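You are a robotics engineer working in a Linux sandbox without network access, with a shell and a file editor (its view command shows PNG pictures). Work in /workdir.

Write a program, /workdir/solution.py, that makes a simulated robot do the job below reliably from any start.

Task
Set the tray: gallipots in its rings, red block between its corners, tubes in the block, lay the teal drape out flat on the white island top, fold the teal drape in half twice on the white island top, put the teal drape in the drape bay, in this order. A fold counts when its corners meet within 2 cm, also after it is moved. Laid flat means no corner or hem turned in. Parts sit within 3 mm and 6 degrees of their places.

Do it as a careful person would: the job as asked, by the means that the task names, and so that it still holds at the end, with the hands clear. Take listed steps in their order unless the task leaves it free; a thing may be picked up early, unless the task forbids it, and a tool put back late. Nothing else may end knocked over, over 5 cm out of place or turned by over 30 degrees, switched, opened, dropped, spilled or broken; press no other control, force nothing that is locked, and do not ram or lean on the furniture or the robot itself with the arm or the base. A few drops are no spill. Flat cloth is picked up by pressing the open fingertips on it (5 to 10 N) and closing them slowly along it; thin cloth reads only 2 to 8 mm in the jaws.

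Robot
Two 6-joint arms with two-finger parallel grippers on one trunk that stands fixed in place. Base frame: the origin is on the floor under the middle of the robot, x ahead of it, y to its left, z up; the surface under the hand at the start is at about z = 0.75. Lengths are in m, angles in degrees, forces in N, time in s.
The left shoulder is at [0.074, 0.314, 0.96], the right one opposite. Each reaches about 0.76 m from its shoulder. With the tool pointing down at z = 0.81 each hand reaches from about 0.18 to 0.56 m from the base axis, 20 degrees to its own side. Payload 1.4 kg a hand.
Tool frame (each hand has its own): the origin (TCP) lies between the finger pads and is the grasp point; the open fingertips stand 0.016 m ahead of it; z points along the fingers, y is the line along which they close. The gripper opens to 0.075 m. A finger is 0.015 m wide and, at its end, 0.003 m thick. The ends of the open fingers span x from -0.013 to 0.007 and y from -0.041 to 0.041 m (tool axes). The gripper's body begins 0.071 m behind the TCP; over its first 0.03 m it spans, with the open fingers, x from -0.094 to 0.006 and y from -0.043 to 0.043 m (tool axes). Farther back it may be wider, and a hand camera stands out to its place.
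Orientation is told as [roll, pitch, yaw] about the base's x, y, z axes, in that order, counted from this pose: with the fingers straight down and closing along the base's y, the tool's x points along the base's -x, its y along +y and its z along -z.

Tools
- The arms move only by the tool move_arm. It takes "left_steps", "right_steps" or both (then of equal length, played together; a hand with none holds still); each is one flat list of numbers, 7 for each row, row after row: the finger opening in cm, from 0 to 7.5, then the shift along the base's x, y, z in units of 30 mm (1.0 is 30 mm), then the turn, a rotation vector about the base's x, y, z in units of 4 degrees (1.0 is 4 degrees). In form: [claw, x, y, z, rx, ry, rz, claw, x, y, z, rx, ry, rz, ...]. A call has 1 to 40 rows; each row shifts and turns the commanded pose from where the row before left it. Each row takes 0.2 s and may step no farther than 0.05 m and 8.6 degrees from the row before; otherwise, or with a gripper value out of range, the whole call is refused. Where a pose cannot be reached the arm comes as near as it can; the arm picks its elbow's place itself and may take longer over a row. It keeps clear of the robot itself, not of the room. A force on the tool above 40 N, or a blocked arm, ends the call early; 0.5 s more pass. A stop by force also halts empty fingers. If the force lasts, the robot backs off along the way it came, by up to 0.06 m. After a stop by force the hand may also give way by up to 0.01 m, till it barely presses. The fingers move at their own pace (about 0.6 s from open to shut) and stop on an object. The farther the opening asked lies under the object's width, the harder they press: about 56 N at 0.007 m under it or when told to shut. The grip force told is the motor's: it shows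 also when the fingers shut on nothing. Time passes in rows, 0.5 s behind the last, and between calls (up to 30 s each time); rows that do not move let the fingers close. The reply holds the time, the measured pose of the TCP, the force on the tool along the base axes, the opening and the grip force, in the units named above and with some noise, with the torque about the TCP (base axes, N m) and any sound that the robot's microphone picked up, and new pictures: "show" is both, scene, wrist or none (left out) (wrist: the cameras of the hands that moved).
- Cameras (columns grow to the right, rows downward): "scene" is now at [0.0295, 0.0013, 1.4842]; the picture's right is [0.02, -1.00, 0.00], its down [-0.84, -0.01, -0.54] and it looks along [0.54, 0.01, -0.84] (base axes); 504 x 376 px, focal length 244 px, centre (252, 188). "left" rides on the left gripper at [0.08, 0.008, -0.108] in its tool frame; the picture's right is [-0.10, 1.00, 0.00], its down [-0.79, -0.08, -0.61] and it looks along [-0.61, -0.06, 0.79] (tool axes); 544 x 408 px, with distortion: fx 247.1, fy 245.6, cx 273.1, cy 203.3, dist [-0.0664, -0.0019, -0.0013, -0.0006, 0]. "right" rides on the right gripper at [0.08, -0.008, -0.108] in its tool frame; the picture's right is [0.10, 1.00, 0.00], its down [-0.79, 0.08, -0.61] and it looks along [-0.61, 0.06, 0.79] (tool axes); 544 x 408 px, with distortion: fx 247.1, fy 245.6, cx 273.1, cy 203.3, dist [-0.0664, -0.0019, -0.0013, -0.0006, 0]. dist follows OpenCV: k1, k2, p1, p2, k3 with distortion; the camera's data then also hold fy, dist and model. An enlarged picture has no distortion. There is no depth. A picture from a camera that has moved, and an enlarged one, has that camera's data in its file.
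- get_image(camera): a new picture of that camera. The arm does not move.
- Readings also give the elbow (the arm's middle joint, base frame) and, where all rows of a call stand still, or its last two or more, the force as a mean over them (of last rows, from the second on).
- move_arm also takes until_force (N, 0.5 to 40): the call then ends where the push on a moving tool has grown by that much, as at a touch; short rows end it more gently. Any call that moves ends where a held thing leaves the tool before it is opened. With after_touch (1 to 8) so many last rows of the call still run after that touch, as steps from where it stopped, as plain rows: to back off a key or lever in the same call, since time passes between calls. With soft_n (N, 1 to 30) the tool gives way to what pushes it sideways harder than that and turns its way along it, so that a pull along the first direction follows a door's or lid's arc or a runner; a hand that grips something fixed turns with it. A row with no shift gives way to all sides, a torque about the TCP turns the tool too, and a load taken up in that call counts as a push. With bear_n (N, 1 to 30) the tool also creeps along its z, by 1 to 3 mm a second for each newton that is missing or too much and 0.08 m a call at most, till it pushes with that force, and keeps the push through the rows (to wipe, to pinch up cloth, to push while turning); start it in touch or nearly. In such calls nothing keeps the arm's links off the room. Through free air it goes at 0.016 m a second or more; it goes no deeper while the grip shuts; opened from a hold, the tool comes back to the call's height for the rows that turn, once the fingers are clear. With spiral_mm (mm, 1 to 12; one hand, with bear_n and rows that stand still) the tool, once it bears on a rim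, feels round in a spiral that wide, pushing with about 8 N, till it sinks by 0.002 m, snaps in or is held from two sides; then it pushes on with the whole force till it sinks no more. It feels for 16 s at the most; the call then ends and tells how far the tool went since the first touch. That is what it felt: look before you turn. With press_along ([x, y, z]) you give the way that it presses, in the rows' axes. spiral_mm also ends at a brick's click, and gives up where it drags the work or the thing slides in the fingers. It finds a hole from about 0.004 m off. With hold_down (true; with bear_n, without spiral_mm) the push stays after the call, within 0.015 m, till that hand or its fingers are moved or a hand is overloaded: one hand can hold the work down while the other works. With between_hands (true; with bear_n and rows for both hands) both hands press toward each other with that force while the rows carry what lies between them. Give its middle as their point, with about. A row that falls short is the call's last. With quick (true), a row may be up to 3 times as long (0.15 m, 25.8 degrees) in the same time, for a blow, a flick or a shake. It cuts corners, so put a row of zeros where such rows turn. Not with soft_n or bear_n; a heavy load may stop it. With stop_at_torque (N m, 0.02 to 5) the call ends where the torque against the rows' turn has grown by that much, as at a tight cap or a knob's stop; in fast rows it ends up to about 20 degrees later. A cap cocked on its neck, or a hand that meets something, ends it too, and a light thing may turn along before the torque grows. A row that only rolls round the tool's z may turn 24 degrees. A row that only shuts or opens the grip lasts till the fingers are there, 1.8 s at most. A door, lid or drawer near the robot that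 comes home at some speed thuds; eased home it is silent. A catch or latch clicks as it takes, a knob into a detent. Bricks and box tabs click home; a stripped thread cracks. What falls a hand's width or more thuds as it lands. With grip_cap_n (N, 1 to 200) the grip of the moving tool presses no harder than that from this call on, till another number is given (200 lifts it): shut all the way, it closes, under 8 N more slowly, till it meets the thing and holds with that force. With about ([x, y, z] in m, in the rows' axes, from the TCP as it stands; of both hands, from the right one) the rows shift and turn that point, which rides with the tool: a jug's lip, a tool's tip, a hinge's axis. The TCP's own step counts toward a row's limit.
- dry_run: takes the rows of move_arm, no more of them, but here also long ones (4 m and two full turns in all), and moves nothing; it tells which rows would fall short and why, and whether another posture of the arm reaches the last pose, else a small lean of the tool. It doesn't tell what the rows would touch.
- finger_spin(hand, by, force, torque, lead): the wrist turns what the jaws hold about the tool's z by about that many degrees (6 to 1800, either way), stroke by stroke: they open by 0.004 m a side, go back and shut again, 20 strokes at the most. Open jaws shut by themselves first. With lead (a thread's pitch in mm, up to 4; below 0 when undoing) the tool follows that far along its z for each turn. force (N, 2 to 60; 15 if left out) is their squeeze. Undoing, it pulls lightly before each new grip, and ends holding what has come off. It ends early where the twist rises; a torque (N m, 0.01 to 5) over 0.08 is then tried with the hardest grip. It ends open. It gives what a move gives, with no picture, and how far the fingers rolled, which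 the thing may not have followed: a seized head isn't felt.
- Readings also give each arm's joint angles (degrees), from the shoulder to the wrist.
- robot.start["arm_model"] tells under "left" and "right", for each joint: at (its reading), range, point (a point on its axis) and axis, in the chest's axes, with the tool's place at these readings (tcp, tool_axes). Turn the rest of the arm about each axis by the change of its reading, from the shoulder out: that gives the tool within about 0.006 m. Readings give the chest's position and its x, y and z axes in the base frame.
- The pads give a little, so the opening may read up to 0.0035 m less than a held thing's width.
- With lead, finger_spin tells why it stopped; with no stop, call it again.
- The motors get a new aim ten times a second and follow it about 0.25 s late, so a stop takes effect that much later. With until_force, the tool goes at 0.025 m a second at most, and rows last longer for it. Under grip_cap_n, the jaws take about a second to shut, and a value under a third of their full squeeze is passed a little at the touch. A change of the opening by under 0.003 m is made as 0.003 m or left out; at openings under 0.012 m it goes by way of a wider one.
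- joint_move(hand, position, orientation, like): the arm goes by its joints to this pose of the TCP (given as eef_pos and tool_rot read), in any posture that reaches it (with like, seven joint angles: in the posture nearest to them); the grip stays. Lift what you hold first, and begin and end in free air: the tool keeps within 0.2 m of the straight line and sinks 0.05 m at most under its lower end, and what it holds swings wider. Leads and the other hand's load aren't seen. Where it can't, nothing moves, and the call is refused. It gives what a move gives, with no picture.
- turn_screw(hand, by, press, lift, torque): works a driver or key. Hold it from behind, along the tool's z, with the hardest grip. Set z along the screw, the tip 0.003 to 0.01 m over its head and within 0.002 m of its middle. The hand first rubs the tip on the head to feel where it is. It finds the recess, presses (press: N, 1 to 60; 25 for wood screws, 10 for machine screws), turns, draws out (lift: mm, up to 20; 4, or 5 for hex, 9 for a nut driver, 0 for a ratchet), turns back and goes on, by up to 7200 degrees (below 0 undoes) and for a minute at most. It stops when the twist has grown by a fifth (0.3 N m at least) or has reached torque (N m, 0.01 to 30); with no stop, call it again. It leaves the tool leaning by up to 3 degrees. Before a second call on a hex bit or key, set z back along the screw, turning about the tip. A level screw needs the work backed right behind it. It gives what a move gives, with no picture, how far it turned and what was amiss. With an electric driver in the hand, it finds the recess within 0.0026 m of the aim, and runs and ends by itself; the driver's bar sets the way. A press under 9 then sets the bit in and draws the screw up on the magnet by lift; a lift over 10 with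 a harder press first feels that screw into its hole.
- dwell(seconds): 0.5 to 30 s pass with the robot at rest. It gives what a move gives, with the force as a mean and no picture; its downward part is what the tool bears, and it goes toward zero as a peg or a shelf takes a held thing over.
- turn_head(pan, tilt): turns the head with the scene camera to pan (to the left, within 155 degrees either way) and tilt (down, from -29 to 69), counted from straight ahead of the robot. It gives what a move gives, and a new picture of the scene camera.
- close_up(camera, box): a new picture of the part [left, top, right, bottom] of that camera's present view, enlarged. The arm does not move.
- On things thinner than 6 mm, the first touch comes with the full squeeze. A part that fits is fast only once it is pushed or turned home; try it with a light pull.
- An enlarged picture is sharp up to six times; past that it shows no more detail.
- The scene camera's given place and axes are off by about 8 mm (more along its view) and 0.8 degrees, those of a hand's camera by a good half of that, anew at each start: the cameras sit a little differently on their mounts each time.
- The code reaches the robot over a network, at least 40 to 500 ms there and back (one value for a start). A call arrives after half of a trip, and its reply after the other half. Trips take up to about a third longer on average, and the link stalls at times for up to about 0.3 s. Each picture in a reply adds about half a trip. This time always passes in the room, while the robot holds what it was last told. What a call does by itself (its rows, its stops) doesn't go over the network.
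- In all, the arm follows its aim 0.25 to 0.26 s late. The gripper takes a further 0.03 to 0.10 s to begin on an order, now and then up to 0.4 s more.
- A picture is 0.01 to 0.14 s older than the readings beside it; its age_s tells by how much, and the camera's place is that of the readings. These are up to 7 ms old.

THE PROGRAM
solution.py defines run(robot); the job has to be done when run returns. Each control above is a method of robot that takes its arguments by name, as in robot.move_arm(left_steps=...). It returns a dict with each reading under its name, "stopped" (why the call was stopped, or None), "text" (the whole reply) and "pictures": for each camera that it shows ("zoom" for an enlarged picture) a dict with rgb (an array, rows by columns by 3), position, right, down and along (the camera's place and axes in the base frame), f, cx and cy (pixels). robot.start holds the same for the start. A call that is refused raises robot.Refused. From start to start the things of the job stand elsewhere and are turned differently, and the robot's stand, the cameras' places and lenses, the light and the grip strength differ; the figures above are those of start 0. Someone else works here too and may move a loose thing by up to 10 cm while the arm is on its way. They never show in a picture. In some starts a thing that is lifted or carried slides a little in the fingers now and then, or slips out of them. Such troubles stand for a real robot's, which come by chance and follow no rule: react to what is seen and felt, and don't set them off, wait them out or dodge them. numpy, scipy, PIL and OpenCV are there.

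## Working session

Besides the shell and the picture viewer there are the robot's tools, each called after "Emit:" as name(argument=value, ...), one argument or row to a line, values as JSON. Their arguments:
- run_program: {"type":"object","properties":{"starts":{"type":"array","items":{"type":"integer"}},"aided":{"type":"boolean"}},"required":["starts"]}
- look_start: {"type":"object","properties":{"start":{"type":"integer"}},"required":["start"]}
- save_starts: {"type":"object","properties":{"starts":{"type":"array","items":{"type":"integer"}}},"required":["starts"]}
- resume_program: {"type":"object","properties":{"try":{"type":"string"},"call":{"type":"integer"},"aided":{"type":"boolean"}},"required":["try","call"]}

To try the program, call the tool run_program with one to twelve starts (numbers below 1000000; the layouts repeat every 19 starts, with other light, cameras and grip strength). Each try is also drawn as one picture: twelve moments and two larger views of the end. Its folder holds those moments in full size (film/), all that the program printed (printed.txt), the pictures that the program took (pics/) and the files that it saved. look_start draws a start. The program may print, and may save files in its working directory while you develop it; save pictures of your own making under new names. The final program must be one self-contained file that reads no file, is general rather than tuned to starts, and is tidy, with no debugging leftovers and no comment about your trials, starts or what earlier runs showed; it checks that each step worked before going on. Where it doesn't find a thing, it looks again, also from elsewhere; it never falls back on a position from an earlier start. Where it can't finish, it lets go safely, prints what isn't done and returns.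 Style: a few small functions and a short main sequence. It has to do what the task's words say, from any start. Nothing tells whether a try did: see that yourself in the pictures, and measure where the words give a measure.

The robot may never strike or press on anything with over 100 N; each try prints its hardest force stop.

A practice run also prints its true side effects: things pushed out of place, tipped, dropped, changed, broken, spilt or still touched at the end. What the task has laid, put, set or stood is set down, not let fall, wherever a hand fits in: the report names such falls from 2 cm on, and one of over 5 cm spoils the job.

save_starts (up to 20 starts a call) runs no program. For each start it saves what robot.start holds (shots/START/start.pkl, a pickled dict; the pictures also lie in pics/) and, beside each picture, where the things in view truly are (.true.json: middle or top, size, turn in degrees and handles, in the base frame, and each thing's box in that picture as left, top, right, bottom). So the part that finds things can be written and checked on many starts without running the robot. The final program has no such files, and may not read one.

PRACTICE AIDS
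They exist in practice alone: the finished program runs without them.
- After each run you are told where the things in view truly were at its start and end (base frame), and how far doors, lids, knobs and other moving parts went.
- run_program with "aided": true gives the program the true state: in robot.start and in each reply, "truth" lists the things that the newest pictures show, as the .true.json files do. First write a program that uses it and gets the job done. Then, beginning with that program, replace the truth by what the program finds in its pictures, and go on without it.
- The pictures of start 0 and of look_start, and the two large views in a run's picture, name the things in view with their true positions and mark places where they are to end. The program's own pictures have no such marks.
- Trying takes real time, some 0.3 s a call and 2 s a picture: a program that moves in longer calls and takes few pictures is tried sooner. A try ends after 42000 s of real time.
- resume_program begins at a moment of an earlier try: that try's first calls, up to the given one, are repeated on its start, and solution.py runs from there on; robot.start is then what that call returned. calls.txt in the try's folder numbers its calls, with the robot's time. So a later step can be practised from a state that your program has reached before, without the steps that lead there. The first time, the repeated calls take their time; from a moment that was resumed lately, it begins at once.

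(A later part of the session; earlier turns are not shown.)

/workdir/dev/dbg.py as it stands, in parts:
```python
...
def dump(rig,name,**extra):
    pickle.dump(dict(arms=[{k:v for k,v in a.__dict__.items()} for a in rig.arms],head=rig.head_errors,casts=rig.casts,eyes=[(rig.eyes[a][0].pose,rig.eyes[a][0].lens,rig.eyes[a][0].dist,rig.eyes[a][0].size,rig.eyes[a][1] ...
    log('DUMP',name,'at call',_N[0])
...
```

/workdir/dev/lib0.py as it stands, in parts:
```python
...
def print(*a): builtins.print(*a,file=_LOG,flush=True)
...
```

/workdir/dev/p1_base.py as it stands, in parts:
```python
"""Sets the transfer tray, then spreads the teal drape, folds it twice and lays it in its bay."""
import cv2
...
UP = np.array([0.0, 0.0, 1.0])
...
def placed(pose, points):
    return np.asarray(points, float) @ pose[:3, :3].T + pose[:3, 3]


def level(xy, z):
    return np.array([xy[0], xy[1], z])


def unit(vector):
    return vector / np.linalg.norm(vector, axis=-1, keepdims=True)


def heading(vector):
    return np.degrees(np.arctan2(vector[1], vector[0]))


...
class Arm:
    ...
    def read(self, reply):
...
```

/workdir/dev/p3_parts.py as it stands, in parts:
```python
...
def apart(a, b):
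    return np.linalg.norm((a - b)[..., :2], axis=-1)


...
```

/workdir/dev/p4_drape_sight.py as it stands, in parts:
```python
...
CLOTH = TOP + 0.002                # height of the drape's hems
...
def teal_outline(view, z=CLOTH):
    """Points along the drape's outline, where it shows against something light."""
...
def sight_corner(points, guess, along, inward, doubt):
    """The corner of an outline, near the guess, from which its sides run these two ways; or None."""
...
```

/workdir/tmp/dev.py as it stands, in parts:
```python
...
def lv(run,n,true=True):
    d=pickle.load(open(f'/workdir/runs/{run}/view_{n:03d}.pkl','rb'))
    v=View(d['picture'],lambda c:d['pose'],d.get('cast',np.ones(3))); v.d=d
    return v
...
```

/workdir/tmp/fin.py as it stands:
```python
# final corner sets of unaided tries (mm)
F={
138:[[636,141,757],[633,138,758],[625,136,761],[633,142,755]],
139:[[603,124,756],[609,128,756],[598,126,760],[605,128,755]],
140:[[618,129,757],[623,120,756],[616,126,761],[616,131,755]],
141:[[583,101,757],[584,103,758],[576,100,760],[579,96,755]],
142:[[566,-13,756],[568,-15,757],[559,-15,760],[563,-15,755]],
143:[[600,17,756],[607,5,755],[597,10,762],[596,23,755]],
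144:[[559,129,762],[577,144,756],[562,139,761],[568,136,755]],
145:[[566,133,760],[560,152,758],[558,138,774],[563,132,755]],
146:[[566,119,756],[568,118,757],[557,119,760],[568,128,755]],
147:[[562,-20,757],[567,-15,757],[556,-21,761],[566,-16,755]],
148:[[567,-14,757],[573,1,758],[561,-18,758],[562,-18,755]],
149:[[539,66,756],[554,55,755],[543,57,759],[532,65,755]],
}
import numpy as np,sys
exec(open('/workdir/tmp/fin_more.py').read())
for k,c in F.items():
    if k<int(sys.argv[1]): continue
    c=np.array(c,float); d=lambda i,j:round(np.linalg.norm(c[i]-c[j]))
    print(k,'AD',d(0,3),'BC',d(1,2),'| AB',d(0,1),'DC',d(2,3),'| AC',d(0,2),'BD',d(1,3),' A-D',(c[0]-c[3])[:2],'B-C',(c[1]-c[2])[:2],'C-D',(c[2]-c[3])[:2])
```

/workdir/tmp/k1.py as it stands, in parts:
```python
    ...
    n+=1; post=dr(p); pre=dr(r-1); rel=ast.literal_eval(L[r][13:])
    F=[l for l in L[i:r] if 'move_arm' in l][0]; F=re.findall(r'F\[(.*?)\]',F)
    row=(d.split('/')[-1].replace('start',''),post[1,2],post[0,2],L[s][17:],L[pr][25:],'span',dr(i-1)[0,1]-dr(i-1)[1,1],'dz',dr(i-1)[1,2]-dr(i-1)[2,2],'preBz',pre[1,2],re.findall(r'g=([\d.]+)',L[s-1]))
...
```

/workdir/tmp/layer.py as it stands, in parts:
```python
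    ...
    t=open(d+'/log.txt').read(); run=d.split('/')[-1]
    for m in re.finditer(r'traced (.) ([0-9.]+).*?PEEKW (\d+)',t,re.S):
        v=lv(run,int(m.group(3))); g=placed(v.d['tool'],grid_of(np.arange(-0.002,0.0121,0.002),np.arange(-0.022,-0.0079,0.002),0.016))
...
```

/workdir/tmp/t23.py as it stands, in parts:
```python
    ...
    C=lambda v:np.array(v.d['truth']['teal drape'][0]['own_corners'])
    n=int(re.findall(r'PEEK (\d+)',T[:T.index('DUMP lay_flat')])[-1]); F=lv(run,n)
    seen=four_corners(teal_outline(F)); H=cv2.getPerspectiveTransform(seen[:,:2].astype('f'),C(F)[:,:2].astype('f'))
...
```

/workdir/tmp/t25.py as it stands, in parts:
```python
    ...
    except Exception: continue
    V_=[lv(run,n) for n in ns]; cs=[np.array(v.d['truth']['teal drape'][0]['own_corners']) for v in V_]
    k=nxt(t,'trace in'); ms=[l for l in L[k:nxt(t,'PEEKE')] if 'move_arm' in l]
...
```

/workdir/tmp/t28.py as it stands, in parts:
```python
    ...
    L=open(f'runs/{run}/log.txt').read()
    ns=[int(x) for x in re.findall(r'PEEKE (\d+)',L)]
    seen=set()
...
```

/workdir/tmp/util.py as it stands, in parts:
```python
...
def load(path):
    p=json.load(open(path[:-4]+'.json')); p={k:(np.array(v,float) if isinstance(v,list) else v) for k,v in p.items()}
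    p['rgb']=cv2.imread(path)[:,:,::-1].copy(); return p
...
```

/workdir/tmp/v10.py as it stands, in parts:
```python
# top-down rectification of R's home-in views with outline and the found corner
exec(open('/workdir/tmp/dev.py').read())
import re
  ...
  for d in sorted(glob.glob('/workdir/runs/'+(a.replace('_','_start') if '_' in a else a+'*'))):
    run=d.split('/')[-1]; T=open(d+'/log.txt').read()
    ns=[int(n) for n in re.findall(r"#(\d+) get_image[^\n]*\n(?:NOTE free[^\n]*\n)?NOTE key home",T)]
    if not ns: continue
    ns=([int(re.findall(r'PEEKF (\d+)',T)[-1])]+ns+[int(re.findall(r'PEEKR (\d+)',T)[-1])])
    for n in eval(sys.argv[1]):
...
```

View /workdir/tmp/m.png

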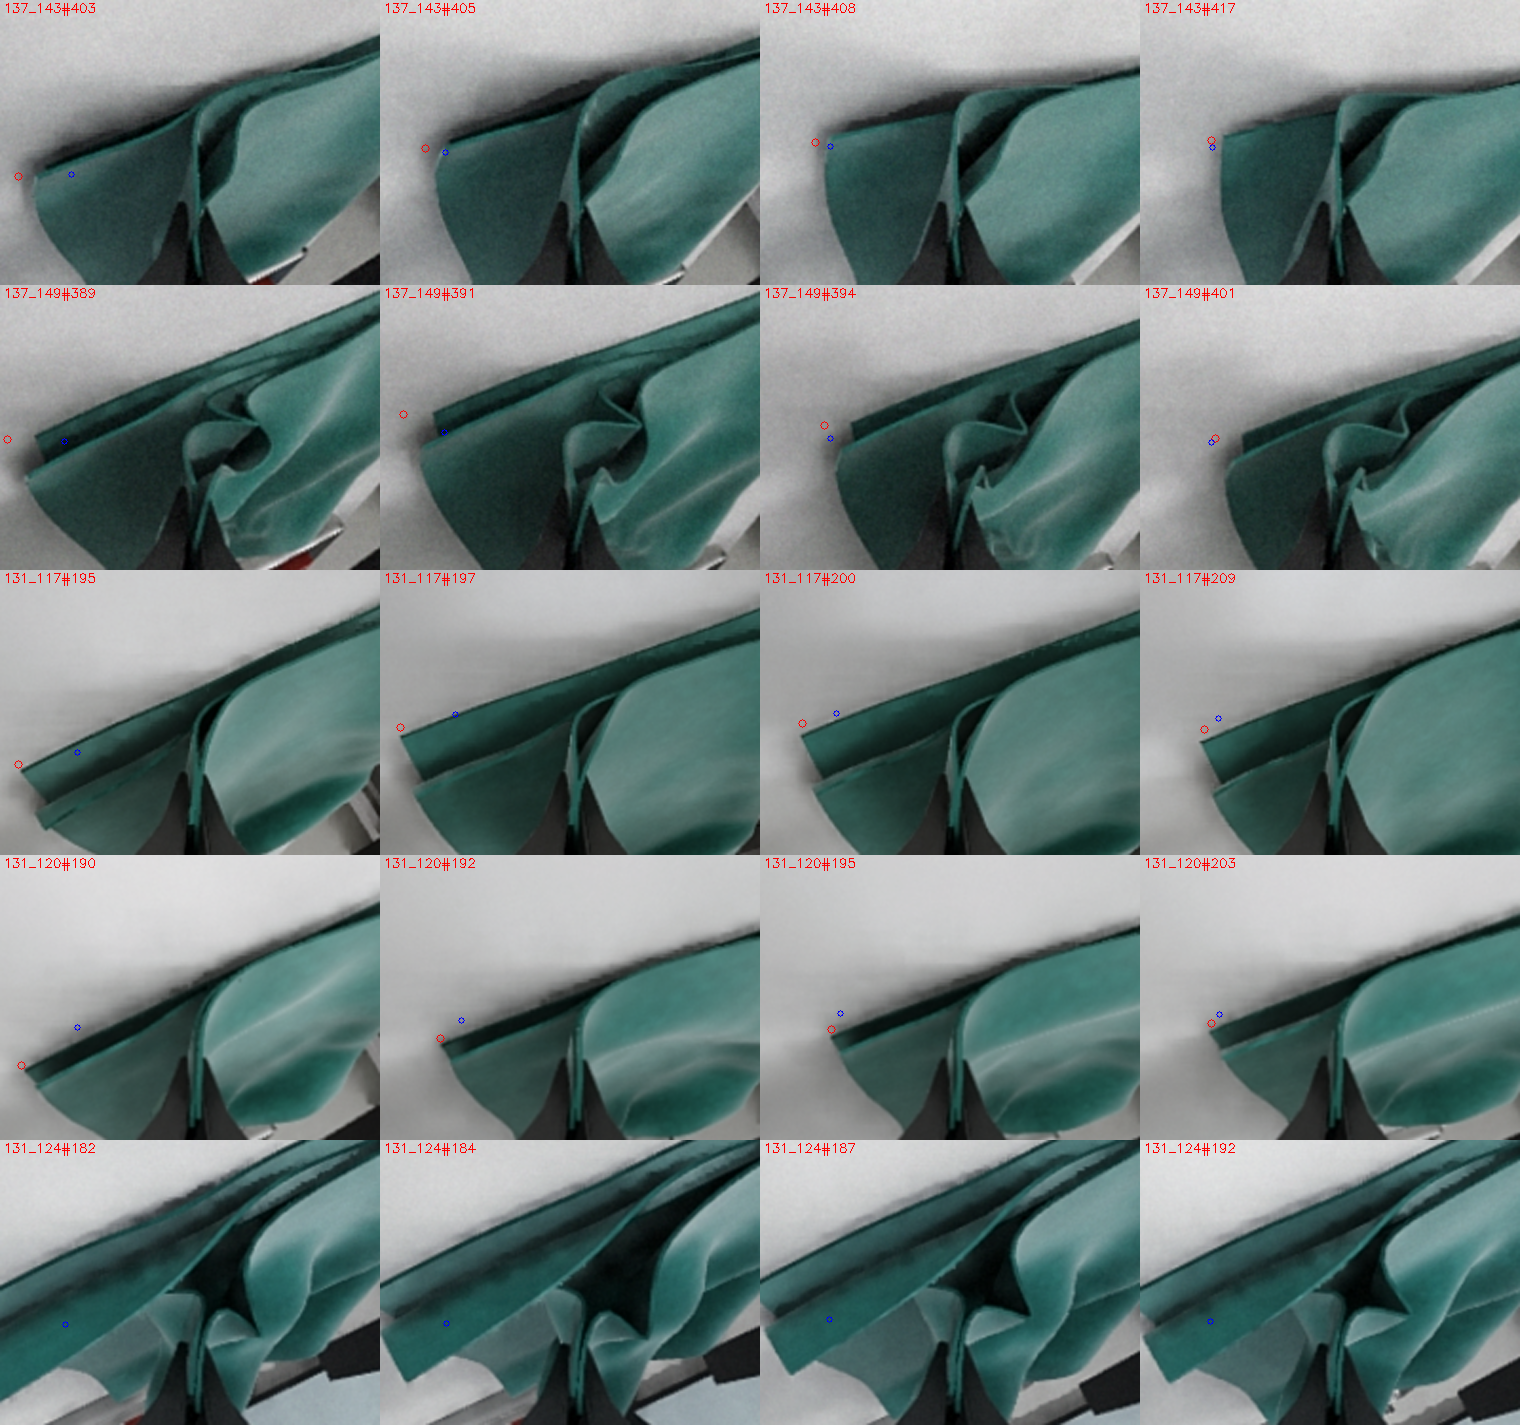

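```bash
cd /workdir && cat > tmp/t43.py <<'E'
exec(open('/workdir/tmp/dev.py').read())
import re
def log(*a): pass
np.set_printoptions(precision=1)
_a=sys.argv; sys.argv=['',9999]; exec(open('/workdir/tmp/fin.py').read()); sys.argv=_a
S=[]
for a in sys.argv[1:]:
  for d in sorted(glob.glob('/workdir/runs/'+a+'*')):
    run=d.split('/')[-1]; T=open(d+'/log.txt').read(); st=int(run.split('start')[1])
    if 'PEEKR' not in T or 'key home' not in T: continue
    b=re.findall(r'NOTE key b (\[\[.*\]\]) max',T); f=re.findall(r'NOTE fold_again (\[\[.*\]\]) max',T)
    if b: X=np.array(eval(b[0]),float)
    elif f: X=np.array(eval(f[0]),float)+[[-1,3,0],[-1.5,3.5,0],[-5.5,3,0]]
    elif st in F: X=np.array(F[st],float); X=X[:3]-X[3]
    else: continue
    v=lv(run,int(re.findall(r'PEEKR (\d+)',T)[-1])); tool=v.d['tool']; tip=placed(tool,[0,0,0.016]); way=unit(level(tool[:3,1],0)); way*=np.sign(way[0]); along=np.cross(UP,way)
    S.append((run.replace('start',''),X,teal_outline(v),tip,way,along))
pickle.dump(S,open('/workdir/tmp/t43.pkl','wb'))
E
python3 tmp/t43.py 127 128 129 130 131 137; cat > tmp/t44.py <<'E'
exec(open('/workdir/tmp/dev.py').read())
np.set_printoptions(precision=1)
S=[s for s in pickle.load(open('/workdir/tmp/t43.pkl','rb')) if s[0] not in('131_124','127_98')]
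def ext(k):
    def f(p,g,al,w):
        p=p[apart(p,g)<0.035]; return p[(p@(al-k*w)).argmin()]
    return f
E=dict(now=lambda p,g,al,w:sight_corner(p,g,al,-w,0.03),none=lambda p,g,al,w:g,**{f'e{k}':ext(k) for k in(0.3,0.5,0.7,1,1.5,2.5)})
X=np.array([s[1] for s in S]); m=(X[:,1]+X[:,2]-X[:,0])/2; print(len(S))
out={}
for n,f in E.items():
    o=np.array([(tip-f(p,level(tip,CLOTH)+w*0.029-al*0.023,al,w))@np.c_[w,al] for _,_,p,tip,w,al in S])*1000; out[n]=o
    print(n,o.mean(0),o.std(0),'m',(m[:,:2]-o).mean(0),(m[:,:2]-o).std(0),'C-D',(X[:,2,:2]-o).std(0),'B-D',(X[:,1,:2]-o).std(0))
for i,s in enumerate(S): print(s[0],m[i,:2],out['now'][i],out['e0.7'][i],'A-D',X[i,0,:2],'B-C',(X[i,1]-X[i,2])[:2],round(heading(s[4])))
E
python3 tmp/t44.py
```

```text
33
now [-31.2  20.3] [2.2 2.5] m [ 28.6 -22.7] [4.2 7.1] C-D [4.7 5.7] B-D [ 5.2 10. ]
none [-29.  23.] [0. 0.] m [ 26.4 -25.4] [4.4 6.8] C-D [4.8 5.5] B-D [5.5 9.7]
e0.3 [-27.6  18. ] [5.1 3.8] m [ 25.1 -20.5] [4.3 7.2] C-D [5.8 6.2] B-D [ 4.8 10.2]
e0.5 [-29.3  17.4] [3.3 3.4] m [ 26.7 -19.9] [3.7 7.6] C-D [3.9 6.4] B-D [ 4.2 10.5]
e0.7 [-29.4  17.4] [3.3 3.3] m [ 26.9 -19.8] [3.7 7.6] C-D [4.  6.4] B-D [ 4.2 10.4]
e1 [-29.6  17.3] [3.2 3.3] m [ 27.  -19.7] [3.8 7.6] C-D [4.1 6.4] B-D [ 4.3 10.4]
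e1.5 [-30.1  16.6] [3.  3.4] m [ 27.5 -19.1] [4.2 7.4] C-D [4.4 6.2] B-D [ 4.8 10.4]
e2.5 [-30.3  16.3] [3.  3.4] m [ 27.7 -18.7] [4.2 7.5] C-D [4.4 6.2] B-D [ 4.8 10.4]
127_100 [-4. -7.] [-30.4  19.6] [-28.7  16.1] A-D [1. 3.] B-C [5. 5.] 1
127_104 [-4.5 -4.5] [-30.7  18.2] [-32.4  12.8] A-D [-1.  0.] B-C [8. 5.] -2
127_110 [-2.5 -2.5] [-34.7  16.8] [-34.7  12.9] A-D [1. 0.] B-C [8. 9.] -4
127_111 [-5.  3.] [-30.9  18.2] [-28.7  15.6] A-D [ 3. -2.] B-C [15. -4.] -6
127_114 [-2.5 -3. ] [-34.8  17.3] [-32.   13.1] A-D [3. 0.] B-C [12. -2.] -2
127_116 [-4. 10.] [-32.3  18.7] [-31.3  14.9] A-D [ 0. -3.] B-C [16.  9.] 2
127_117 [-5.5 -5.5] [-33.3  18.2] [-32.6  14.2] A-D [2. 5.] B-C [ 7. 10.] 0
127_118 [-12.5 -11.5] [-33.5  18.4] [-31.8  15.4] A-D [ 1. -2.] B-C [ 8. -5.] -2
127_119 [-1.  10.5] [-31.1  18.6] [-31.4  12.4] A-D [ 0. -2.] B-C [16. 13.] -1
130_115 [-5.5 -6.2] [-32.6  18.1] [-32.4  13.3] A-D [ 0. -5.] B-C [ 8.  -9.5] -2
131_110 [ -4.  -11.5] [-29.8  19.4] [-24.7  18.8] A-D [ 2. -1.] B-C [14. -4.] -5
131_114 [-4. -6.] [-32.2  19.4] [-29.   16.3] A-D [2. 1.] B-C [8. 1.] -5
131_116 [ -5. -11.] [-32.   18.5] [-32.6  15.9] A-D [-1. -1.] B-C [7. 1.] -4
131_117 [-6.  -4.5] [-33.4  20. ] [-35.4  15.1] A-D [3. 8.] B-C [-1. -5.] 2
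131_119 [-3.5  4.5] [-31.9  19.4] [-28.9  16.8] A-D [1. 0.] B-C [10.  1.] -2
131_120 [-9.  -9.5] [-31.9  19.7] [-32.3  15.8] A-D [-1. -5.] B-C [11.  0.] -2
131_121 [-0.5 -4.5] [-32.2  17.3] [-27.5  14.5] A-D [3. 0.] B-C [10.  3.] -4
131_122 [ -5.  -11.5] [-30.   19.3] [-27.8  16.3] A-D [1. 0.] B-C [9. 1.] -4
131_123 [-4.5 -4. ] [-33.9  17.6] [-32.5  15.5] A-D [ 0. -2.] B-C [7. 4.] -1
131_125 [-2.5 -0.5] [-30.4  20.2] [-29.   18.3] A-D [0. 0.] B-C [9. 7.] -2
131_82 [-1.5  1.5] [-34.3  16.9] [-29.8  18.4] A-D [0. 0.] B-C [13. 17.] -2
137_138 [-5.5 -4.5] [-30.   23.3] [-30.6  17.5] A-D [ 3. -1.] B-C [8. 2.] -5
137_139 [-0.5  1. ] [-30.3  22. ] [-29.6  20.9] A-D [-2. -4.] B-C [11.  2.] -2
137_140 [ 2.5 -7. ] [-32.   23.2] [-29.8  20.3] A-D [ 2. -2.] B-C [ 7. -6.] -3
137_141 [-1.  3.] [-29.3  24.3] [-24.6  21.9] A-D [4. 5.] B-C [8. 3.] -2
137_142 [-1. -1.] [-29.7  22.9] [-25.9  21.3] A-D [3. 2.] B-C [9. 0.] -3
137_143 [  4.  -12.5] [-28.8  26. ] [-25.7  26.6] A-D [ 4. -6.] B-C [10. -5.] -6
137_144 [6. 9.] [-32.1  24.1] [-32.   22.2] A-D [-9. -7.] B-C [15.  5.] -1
137_145 [-5.5 12.5] [-30.3  22.6] [-27.9  19.2] A-D [3. 1.] B-C [ 2. 14.] 1
137_146 [-4.5 -5. ] [-28.9  21.6] [-29.1  18.8] A-D [-2. -9.] B-C [11. -1.] -1
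137_147 [-2.5  0. ] [-23.9  23.6] [-26.4  20.3] A-D [-4. -4.] B-C [11.  6.] -1
137_148 [2.5 7.5] [-28.8  22.5] [-24.6  19.5] A-D [5. 4.] B-C [12. 19.] -3
137_149 [13.  -9.5] [-27.8  24.1] [-20.1  22.4] A-D [7. 1.] B-C [11. -2.] -7
```

```bash
cd /workdir && cat > tmp/t45.py <<'E'
exec(open('/workdir/tmp/dev.py').read())
import re
np.set_printoptions(precision=1)
R=[]
def bc(run,n):
    c=np.array(pickle.load(open(f'/workdir/runs/{run}/view_{int(n):03d}.pkl','rb'))['truth']['teal drape'][0]['own_corners'])*1000; return c
for a in sys.argv[1:]:
  for d in sorted(glob.glob('/workdir/runs/'+a+'*')):
    run=d.split('/')[-1]; T=open(d+'/log.txt').read()
    m=re.search(r'NOTE key gather l (\S+) lean (\d+) \[\s*(\S+)\s+(\S+)\]',T)
    if not m or 'DRAPE' not in T: continue
    n0=re.findall(r'#(\d+) get_image',T[:m.start()])[-1]; U=T[m.end():]
    try:
        n1=re.search(r'PEEK (\d+)',U)[1]; n2=re.search(r'PEEKE (\d+)',U)[1]; t=re.search(r'PEEKW (\d+)',U); n3=t[1]
    except TypeError: continue
    C=[bc(run,n) for n in(n0,n1,n2,n3)]; miss='missed' in U[:t.end()+400]
    F=re.findall(r'F\[(.*?)\]',T[:m.start()])[-2].split()[-1]
    i=lambda v:str(np.round(v).astype(int).tolist()).replace(' ','')
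    print(run.replace('start',''),'w',round(float(m[1])*1e4),m[2],m[3],m[4],'F',F,'B-C',*[i(c[1]-c[2]) for c in C],'dC',i((C[1]-C[0])[2,:2]),'MISS'*miss)
    R.append([float(m[1])*1e4,float(m[3]),float(m[4]),float(F),*[(c[1]-c[2])[1] for c in C],miss])
R=np.array(R); R=R[R[:,-1]==0]; print(R.mean(0),R.std(0)); print(np.corrcoef(np.c_[R[:,:5],R[:,5]-R[:,4],R[:,7]-R[:,5],R[:,7]].T)[-3:]); print((R[:,5]-R[:,4]).std(),(R[:,7]-R[:,5]).std())
E
python3 tmp/t45.py 116 127 131
```

```text
116_100 w 32 30 20. 13. F 9.4 B-C [3,-6,13] [-1,11,11] [19,30,7] [9,27,-7] dC [-14,31] 
116_104 w 20 30 13. 10. F 11.9 B-C [3,-1,12] [-1,7,8] [3,23,15] [4,6,27] dC [-14,19] MISS
116_106 w 22 30 12. 12. F 0.3 B-C [8,-2,15] [2,16,13] [3,16,14] [-1,17,4] dC [-10,9] 
116_107 w 32 30 10. 15. F 10.3 B-C [16,-11,10] [10,-6,7] [10,-7,9] [7,-6,-3] dC [-14,5] 
116_108 w 29 30 10. 12. F 11.5 B-C [9,-7,15] [3,-5,9] [1,-5,12] [0,-5,1] dC [-16,27] 
116_109 w 24 30 7. 14. F 10.9 B-C [7,-1,13] [4,9,12] [4,8,13] [2,9,1] dC [-14,14] 
116_110 w 25 30 8. 13. F 11.3 B-C [8,-3,15] [4,0,13] [17,28,15] [20,32,8] dC [-15,13] MISS
116_111 w 32 30 16. 12. F -0.6 B-C [11,-8,14] [3,0,11] [3,-2,13] [-24,-2,22] dC [-11,23] 
116_112 w 24 30 10. 10. F 13.9 B-C [9,-7,11] [4,1,9] [4,2,8] [3,4,0] dC [-17,13] 
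116_113 w 38 30 10. 13. F 13. B-C [10,-5,16] [7,-6,14] [6,-6,13] [3,-5,-1] dC [-15,27] 
116_82 w 28 30 12. 16. F -0.4 B-C [13,1,19] [10,5,15] [10,6,16] [5,1,-2] dC [-21,14] 
116_98 w 32 30 6. 15. F 13.2 B-C [12,0,15] [6,5,12] [8,5,13] [2,10,0] dC [-13,26] 
127_100 w 24 30 10. 12. F 9.6 B-C [7,-1,12] [3,3,11] [3,3,11] [1,4,1] dC [-16,19] 
127_104 w 24 30 13. 14. F 2. B-C [5,6,18] [3,9,17] [3,6,14] [-1,6,3] dC [-21,17] 
127_110 w 22 30 10. 12. F 13.6 B-C [11,-4,13] [5,6,12] [6,11,14] [2,10,1] dC [-12,7] 
127_111 w 28 30 15. 8. F 13. B-C [6,-5,13] [4,5,12] [4,4,12] [1,5,2] dC [-17,21] 
127_114 w 30 30 10. 10. F 13.7 B-C [6,-3,15] [4,5,15] [6,10,15] [1,8,2] dC [-14,15] 
127_115 w 28 30 14. 11. F 12.5 B-C [7,-10,13] [1,-5,9] [2,1,12] [5,30,-1] dC [-14,26] MISS
127_116 w 20 30 10. 9. F 10.2 B-C [7,-7,13] [4,6,12] [6,11,11] [-1,16,2] dC [-17,11] MISS
127_117 w 36 30 7. 13. F 12.7 B-C [10,-2,12] [5,6,10] [7,13,11] [3,13,1] dC [-12,22] 
127_118 w 23 30 11. 9. F 13. B-C [9,-4,12] [6,0,10] [6,-1,11] [3,-1,1] dC [-16,12] 
127_119 w 24 30 8. 11. F 12.5 B-C [9,-4,14] [2,6,12] [6,16,13] [3,18,0] dC [-16,14] 
127_82 w 25 30 12. 14. F 10.7 B-C [6,-5,11] [2,6,11] [3,14,11] [3,31,0] dC [-13,12] MISS
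127_98 w 28 30 7. 13. F 12.3 B-C [9,3,15] [6,5,14] [5,3,13] [-25,-4,22] dC [-15,19] 
131_110 w 29 30 9. 11. F 11.7 B-C [6,-8,12] [4,0,11] [4,0,11] [3,0,0] dC [-19,12] 
131_114 w 30 30 11. 13. F 12.5 B-C [7,-4,14] [4,0,12] [4,0,12] [2,-1,0] dC [-13,13] 
131_116 w 24 30 12. 10. F 12.6 B-C [12,-10,12] [3,2,12] [3,2,12] [1,2,1] dC [-9,10] 
131_117 w 24 30 7. 10. F 11.8 B-C [10,5,19] [9,4,19] [9,4,19] [5,-2,0] dC [-14,28] 
131_119 w 24 30 11. 12. F 11.5 B-C [9,-1,17] [7,2,17] [7,3,17] [2,-1,0] dC [-13,18] 
131_120 w 40 30 10. 12. F 12.1 B-C [6,-5,14] [1,5,14] [1,6,14] [-1,3,3] dC [-11,10] 
131_121 w 29 30 9. 16. F 14.3 B-C [10,-11,10] [7,9,10] [6,9,10] [3,9,0] dC [-12,7] 
131_122 w 25 30 13. 12. F -0.3 B-C [8,-3,13] [6,2,14] [6,1,14] [3,-1,0] dC [-14,12] 
131_123 w 24 30 11. 15. F 12.7 B-C [6,-1,12] [3,6,11] [3,6,11] [1,6,1] dC [-16,15] 
131_124 w 25 30 9. 13. F 11.5 B-C [10,-7,12] [5,1,12] [5,1,12] [2,0,0] dC [-15,14] 
131_125 w 25 30 9. 12. F 11.6 B-C [7,-1,13] [3,12,12] [3,12,12] [1,9,1] dC [-15,12] 
131_82 w 28 30 8. 13. F 12.8 B-C [7,-6,10] [2,12,10] [2,12,10] [1,17,2] dC [-11,4] 
[27.7 10.4 12.4 10.3 -3.6  4.2  5.4  4.8  0. ] [4.6 2.9 1.9 4.6 4.1 5.1 7.4 7.7 0. ]
[[-0.1  0.2  0.1  0.  -0.4  1.   0.5  0.7]
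 [ 0.2  0.2 -0.   0.2 -0.3  0.5  1.   0.8]
 [-0.1  0.1  0.1  0.   0.   0.7  0.8  1. ]]
5.269629079428216 4.762409170054342
```

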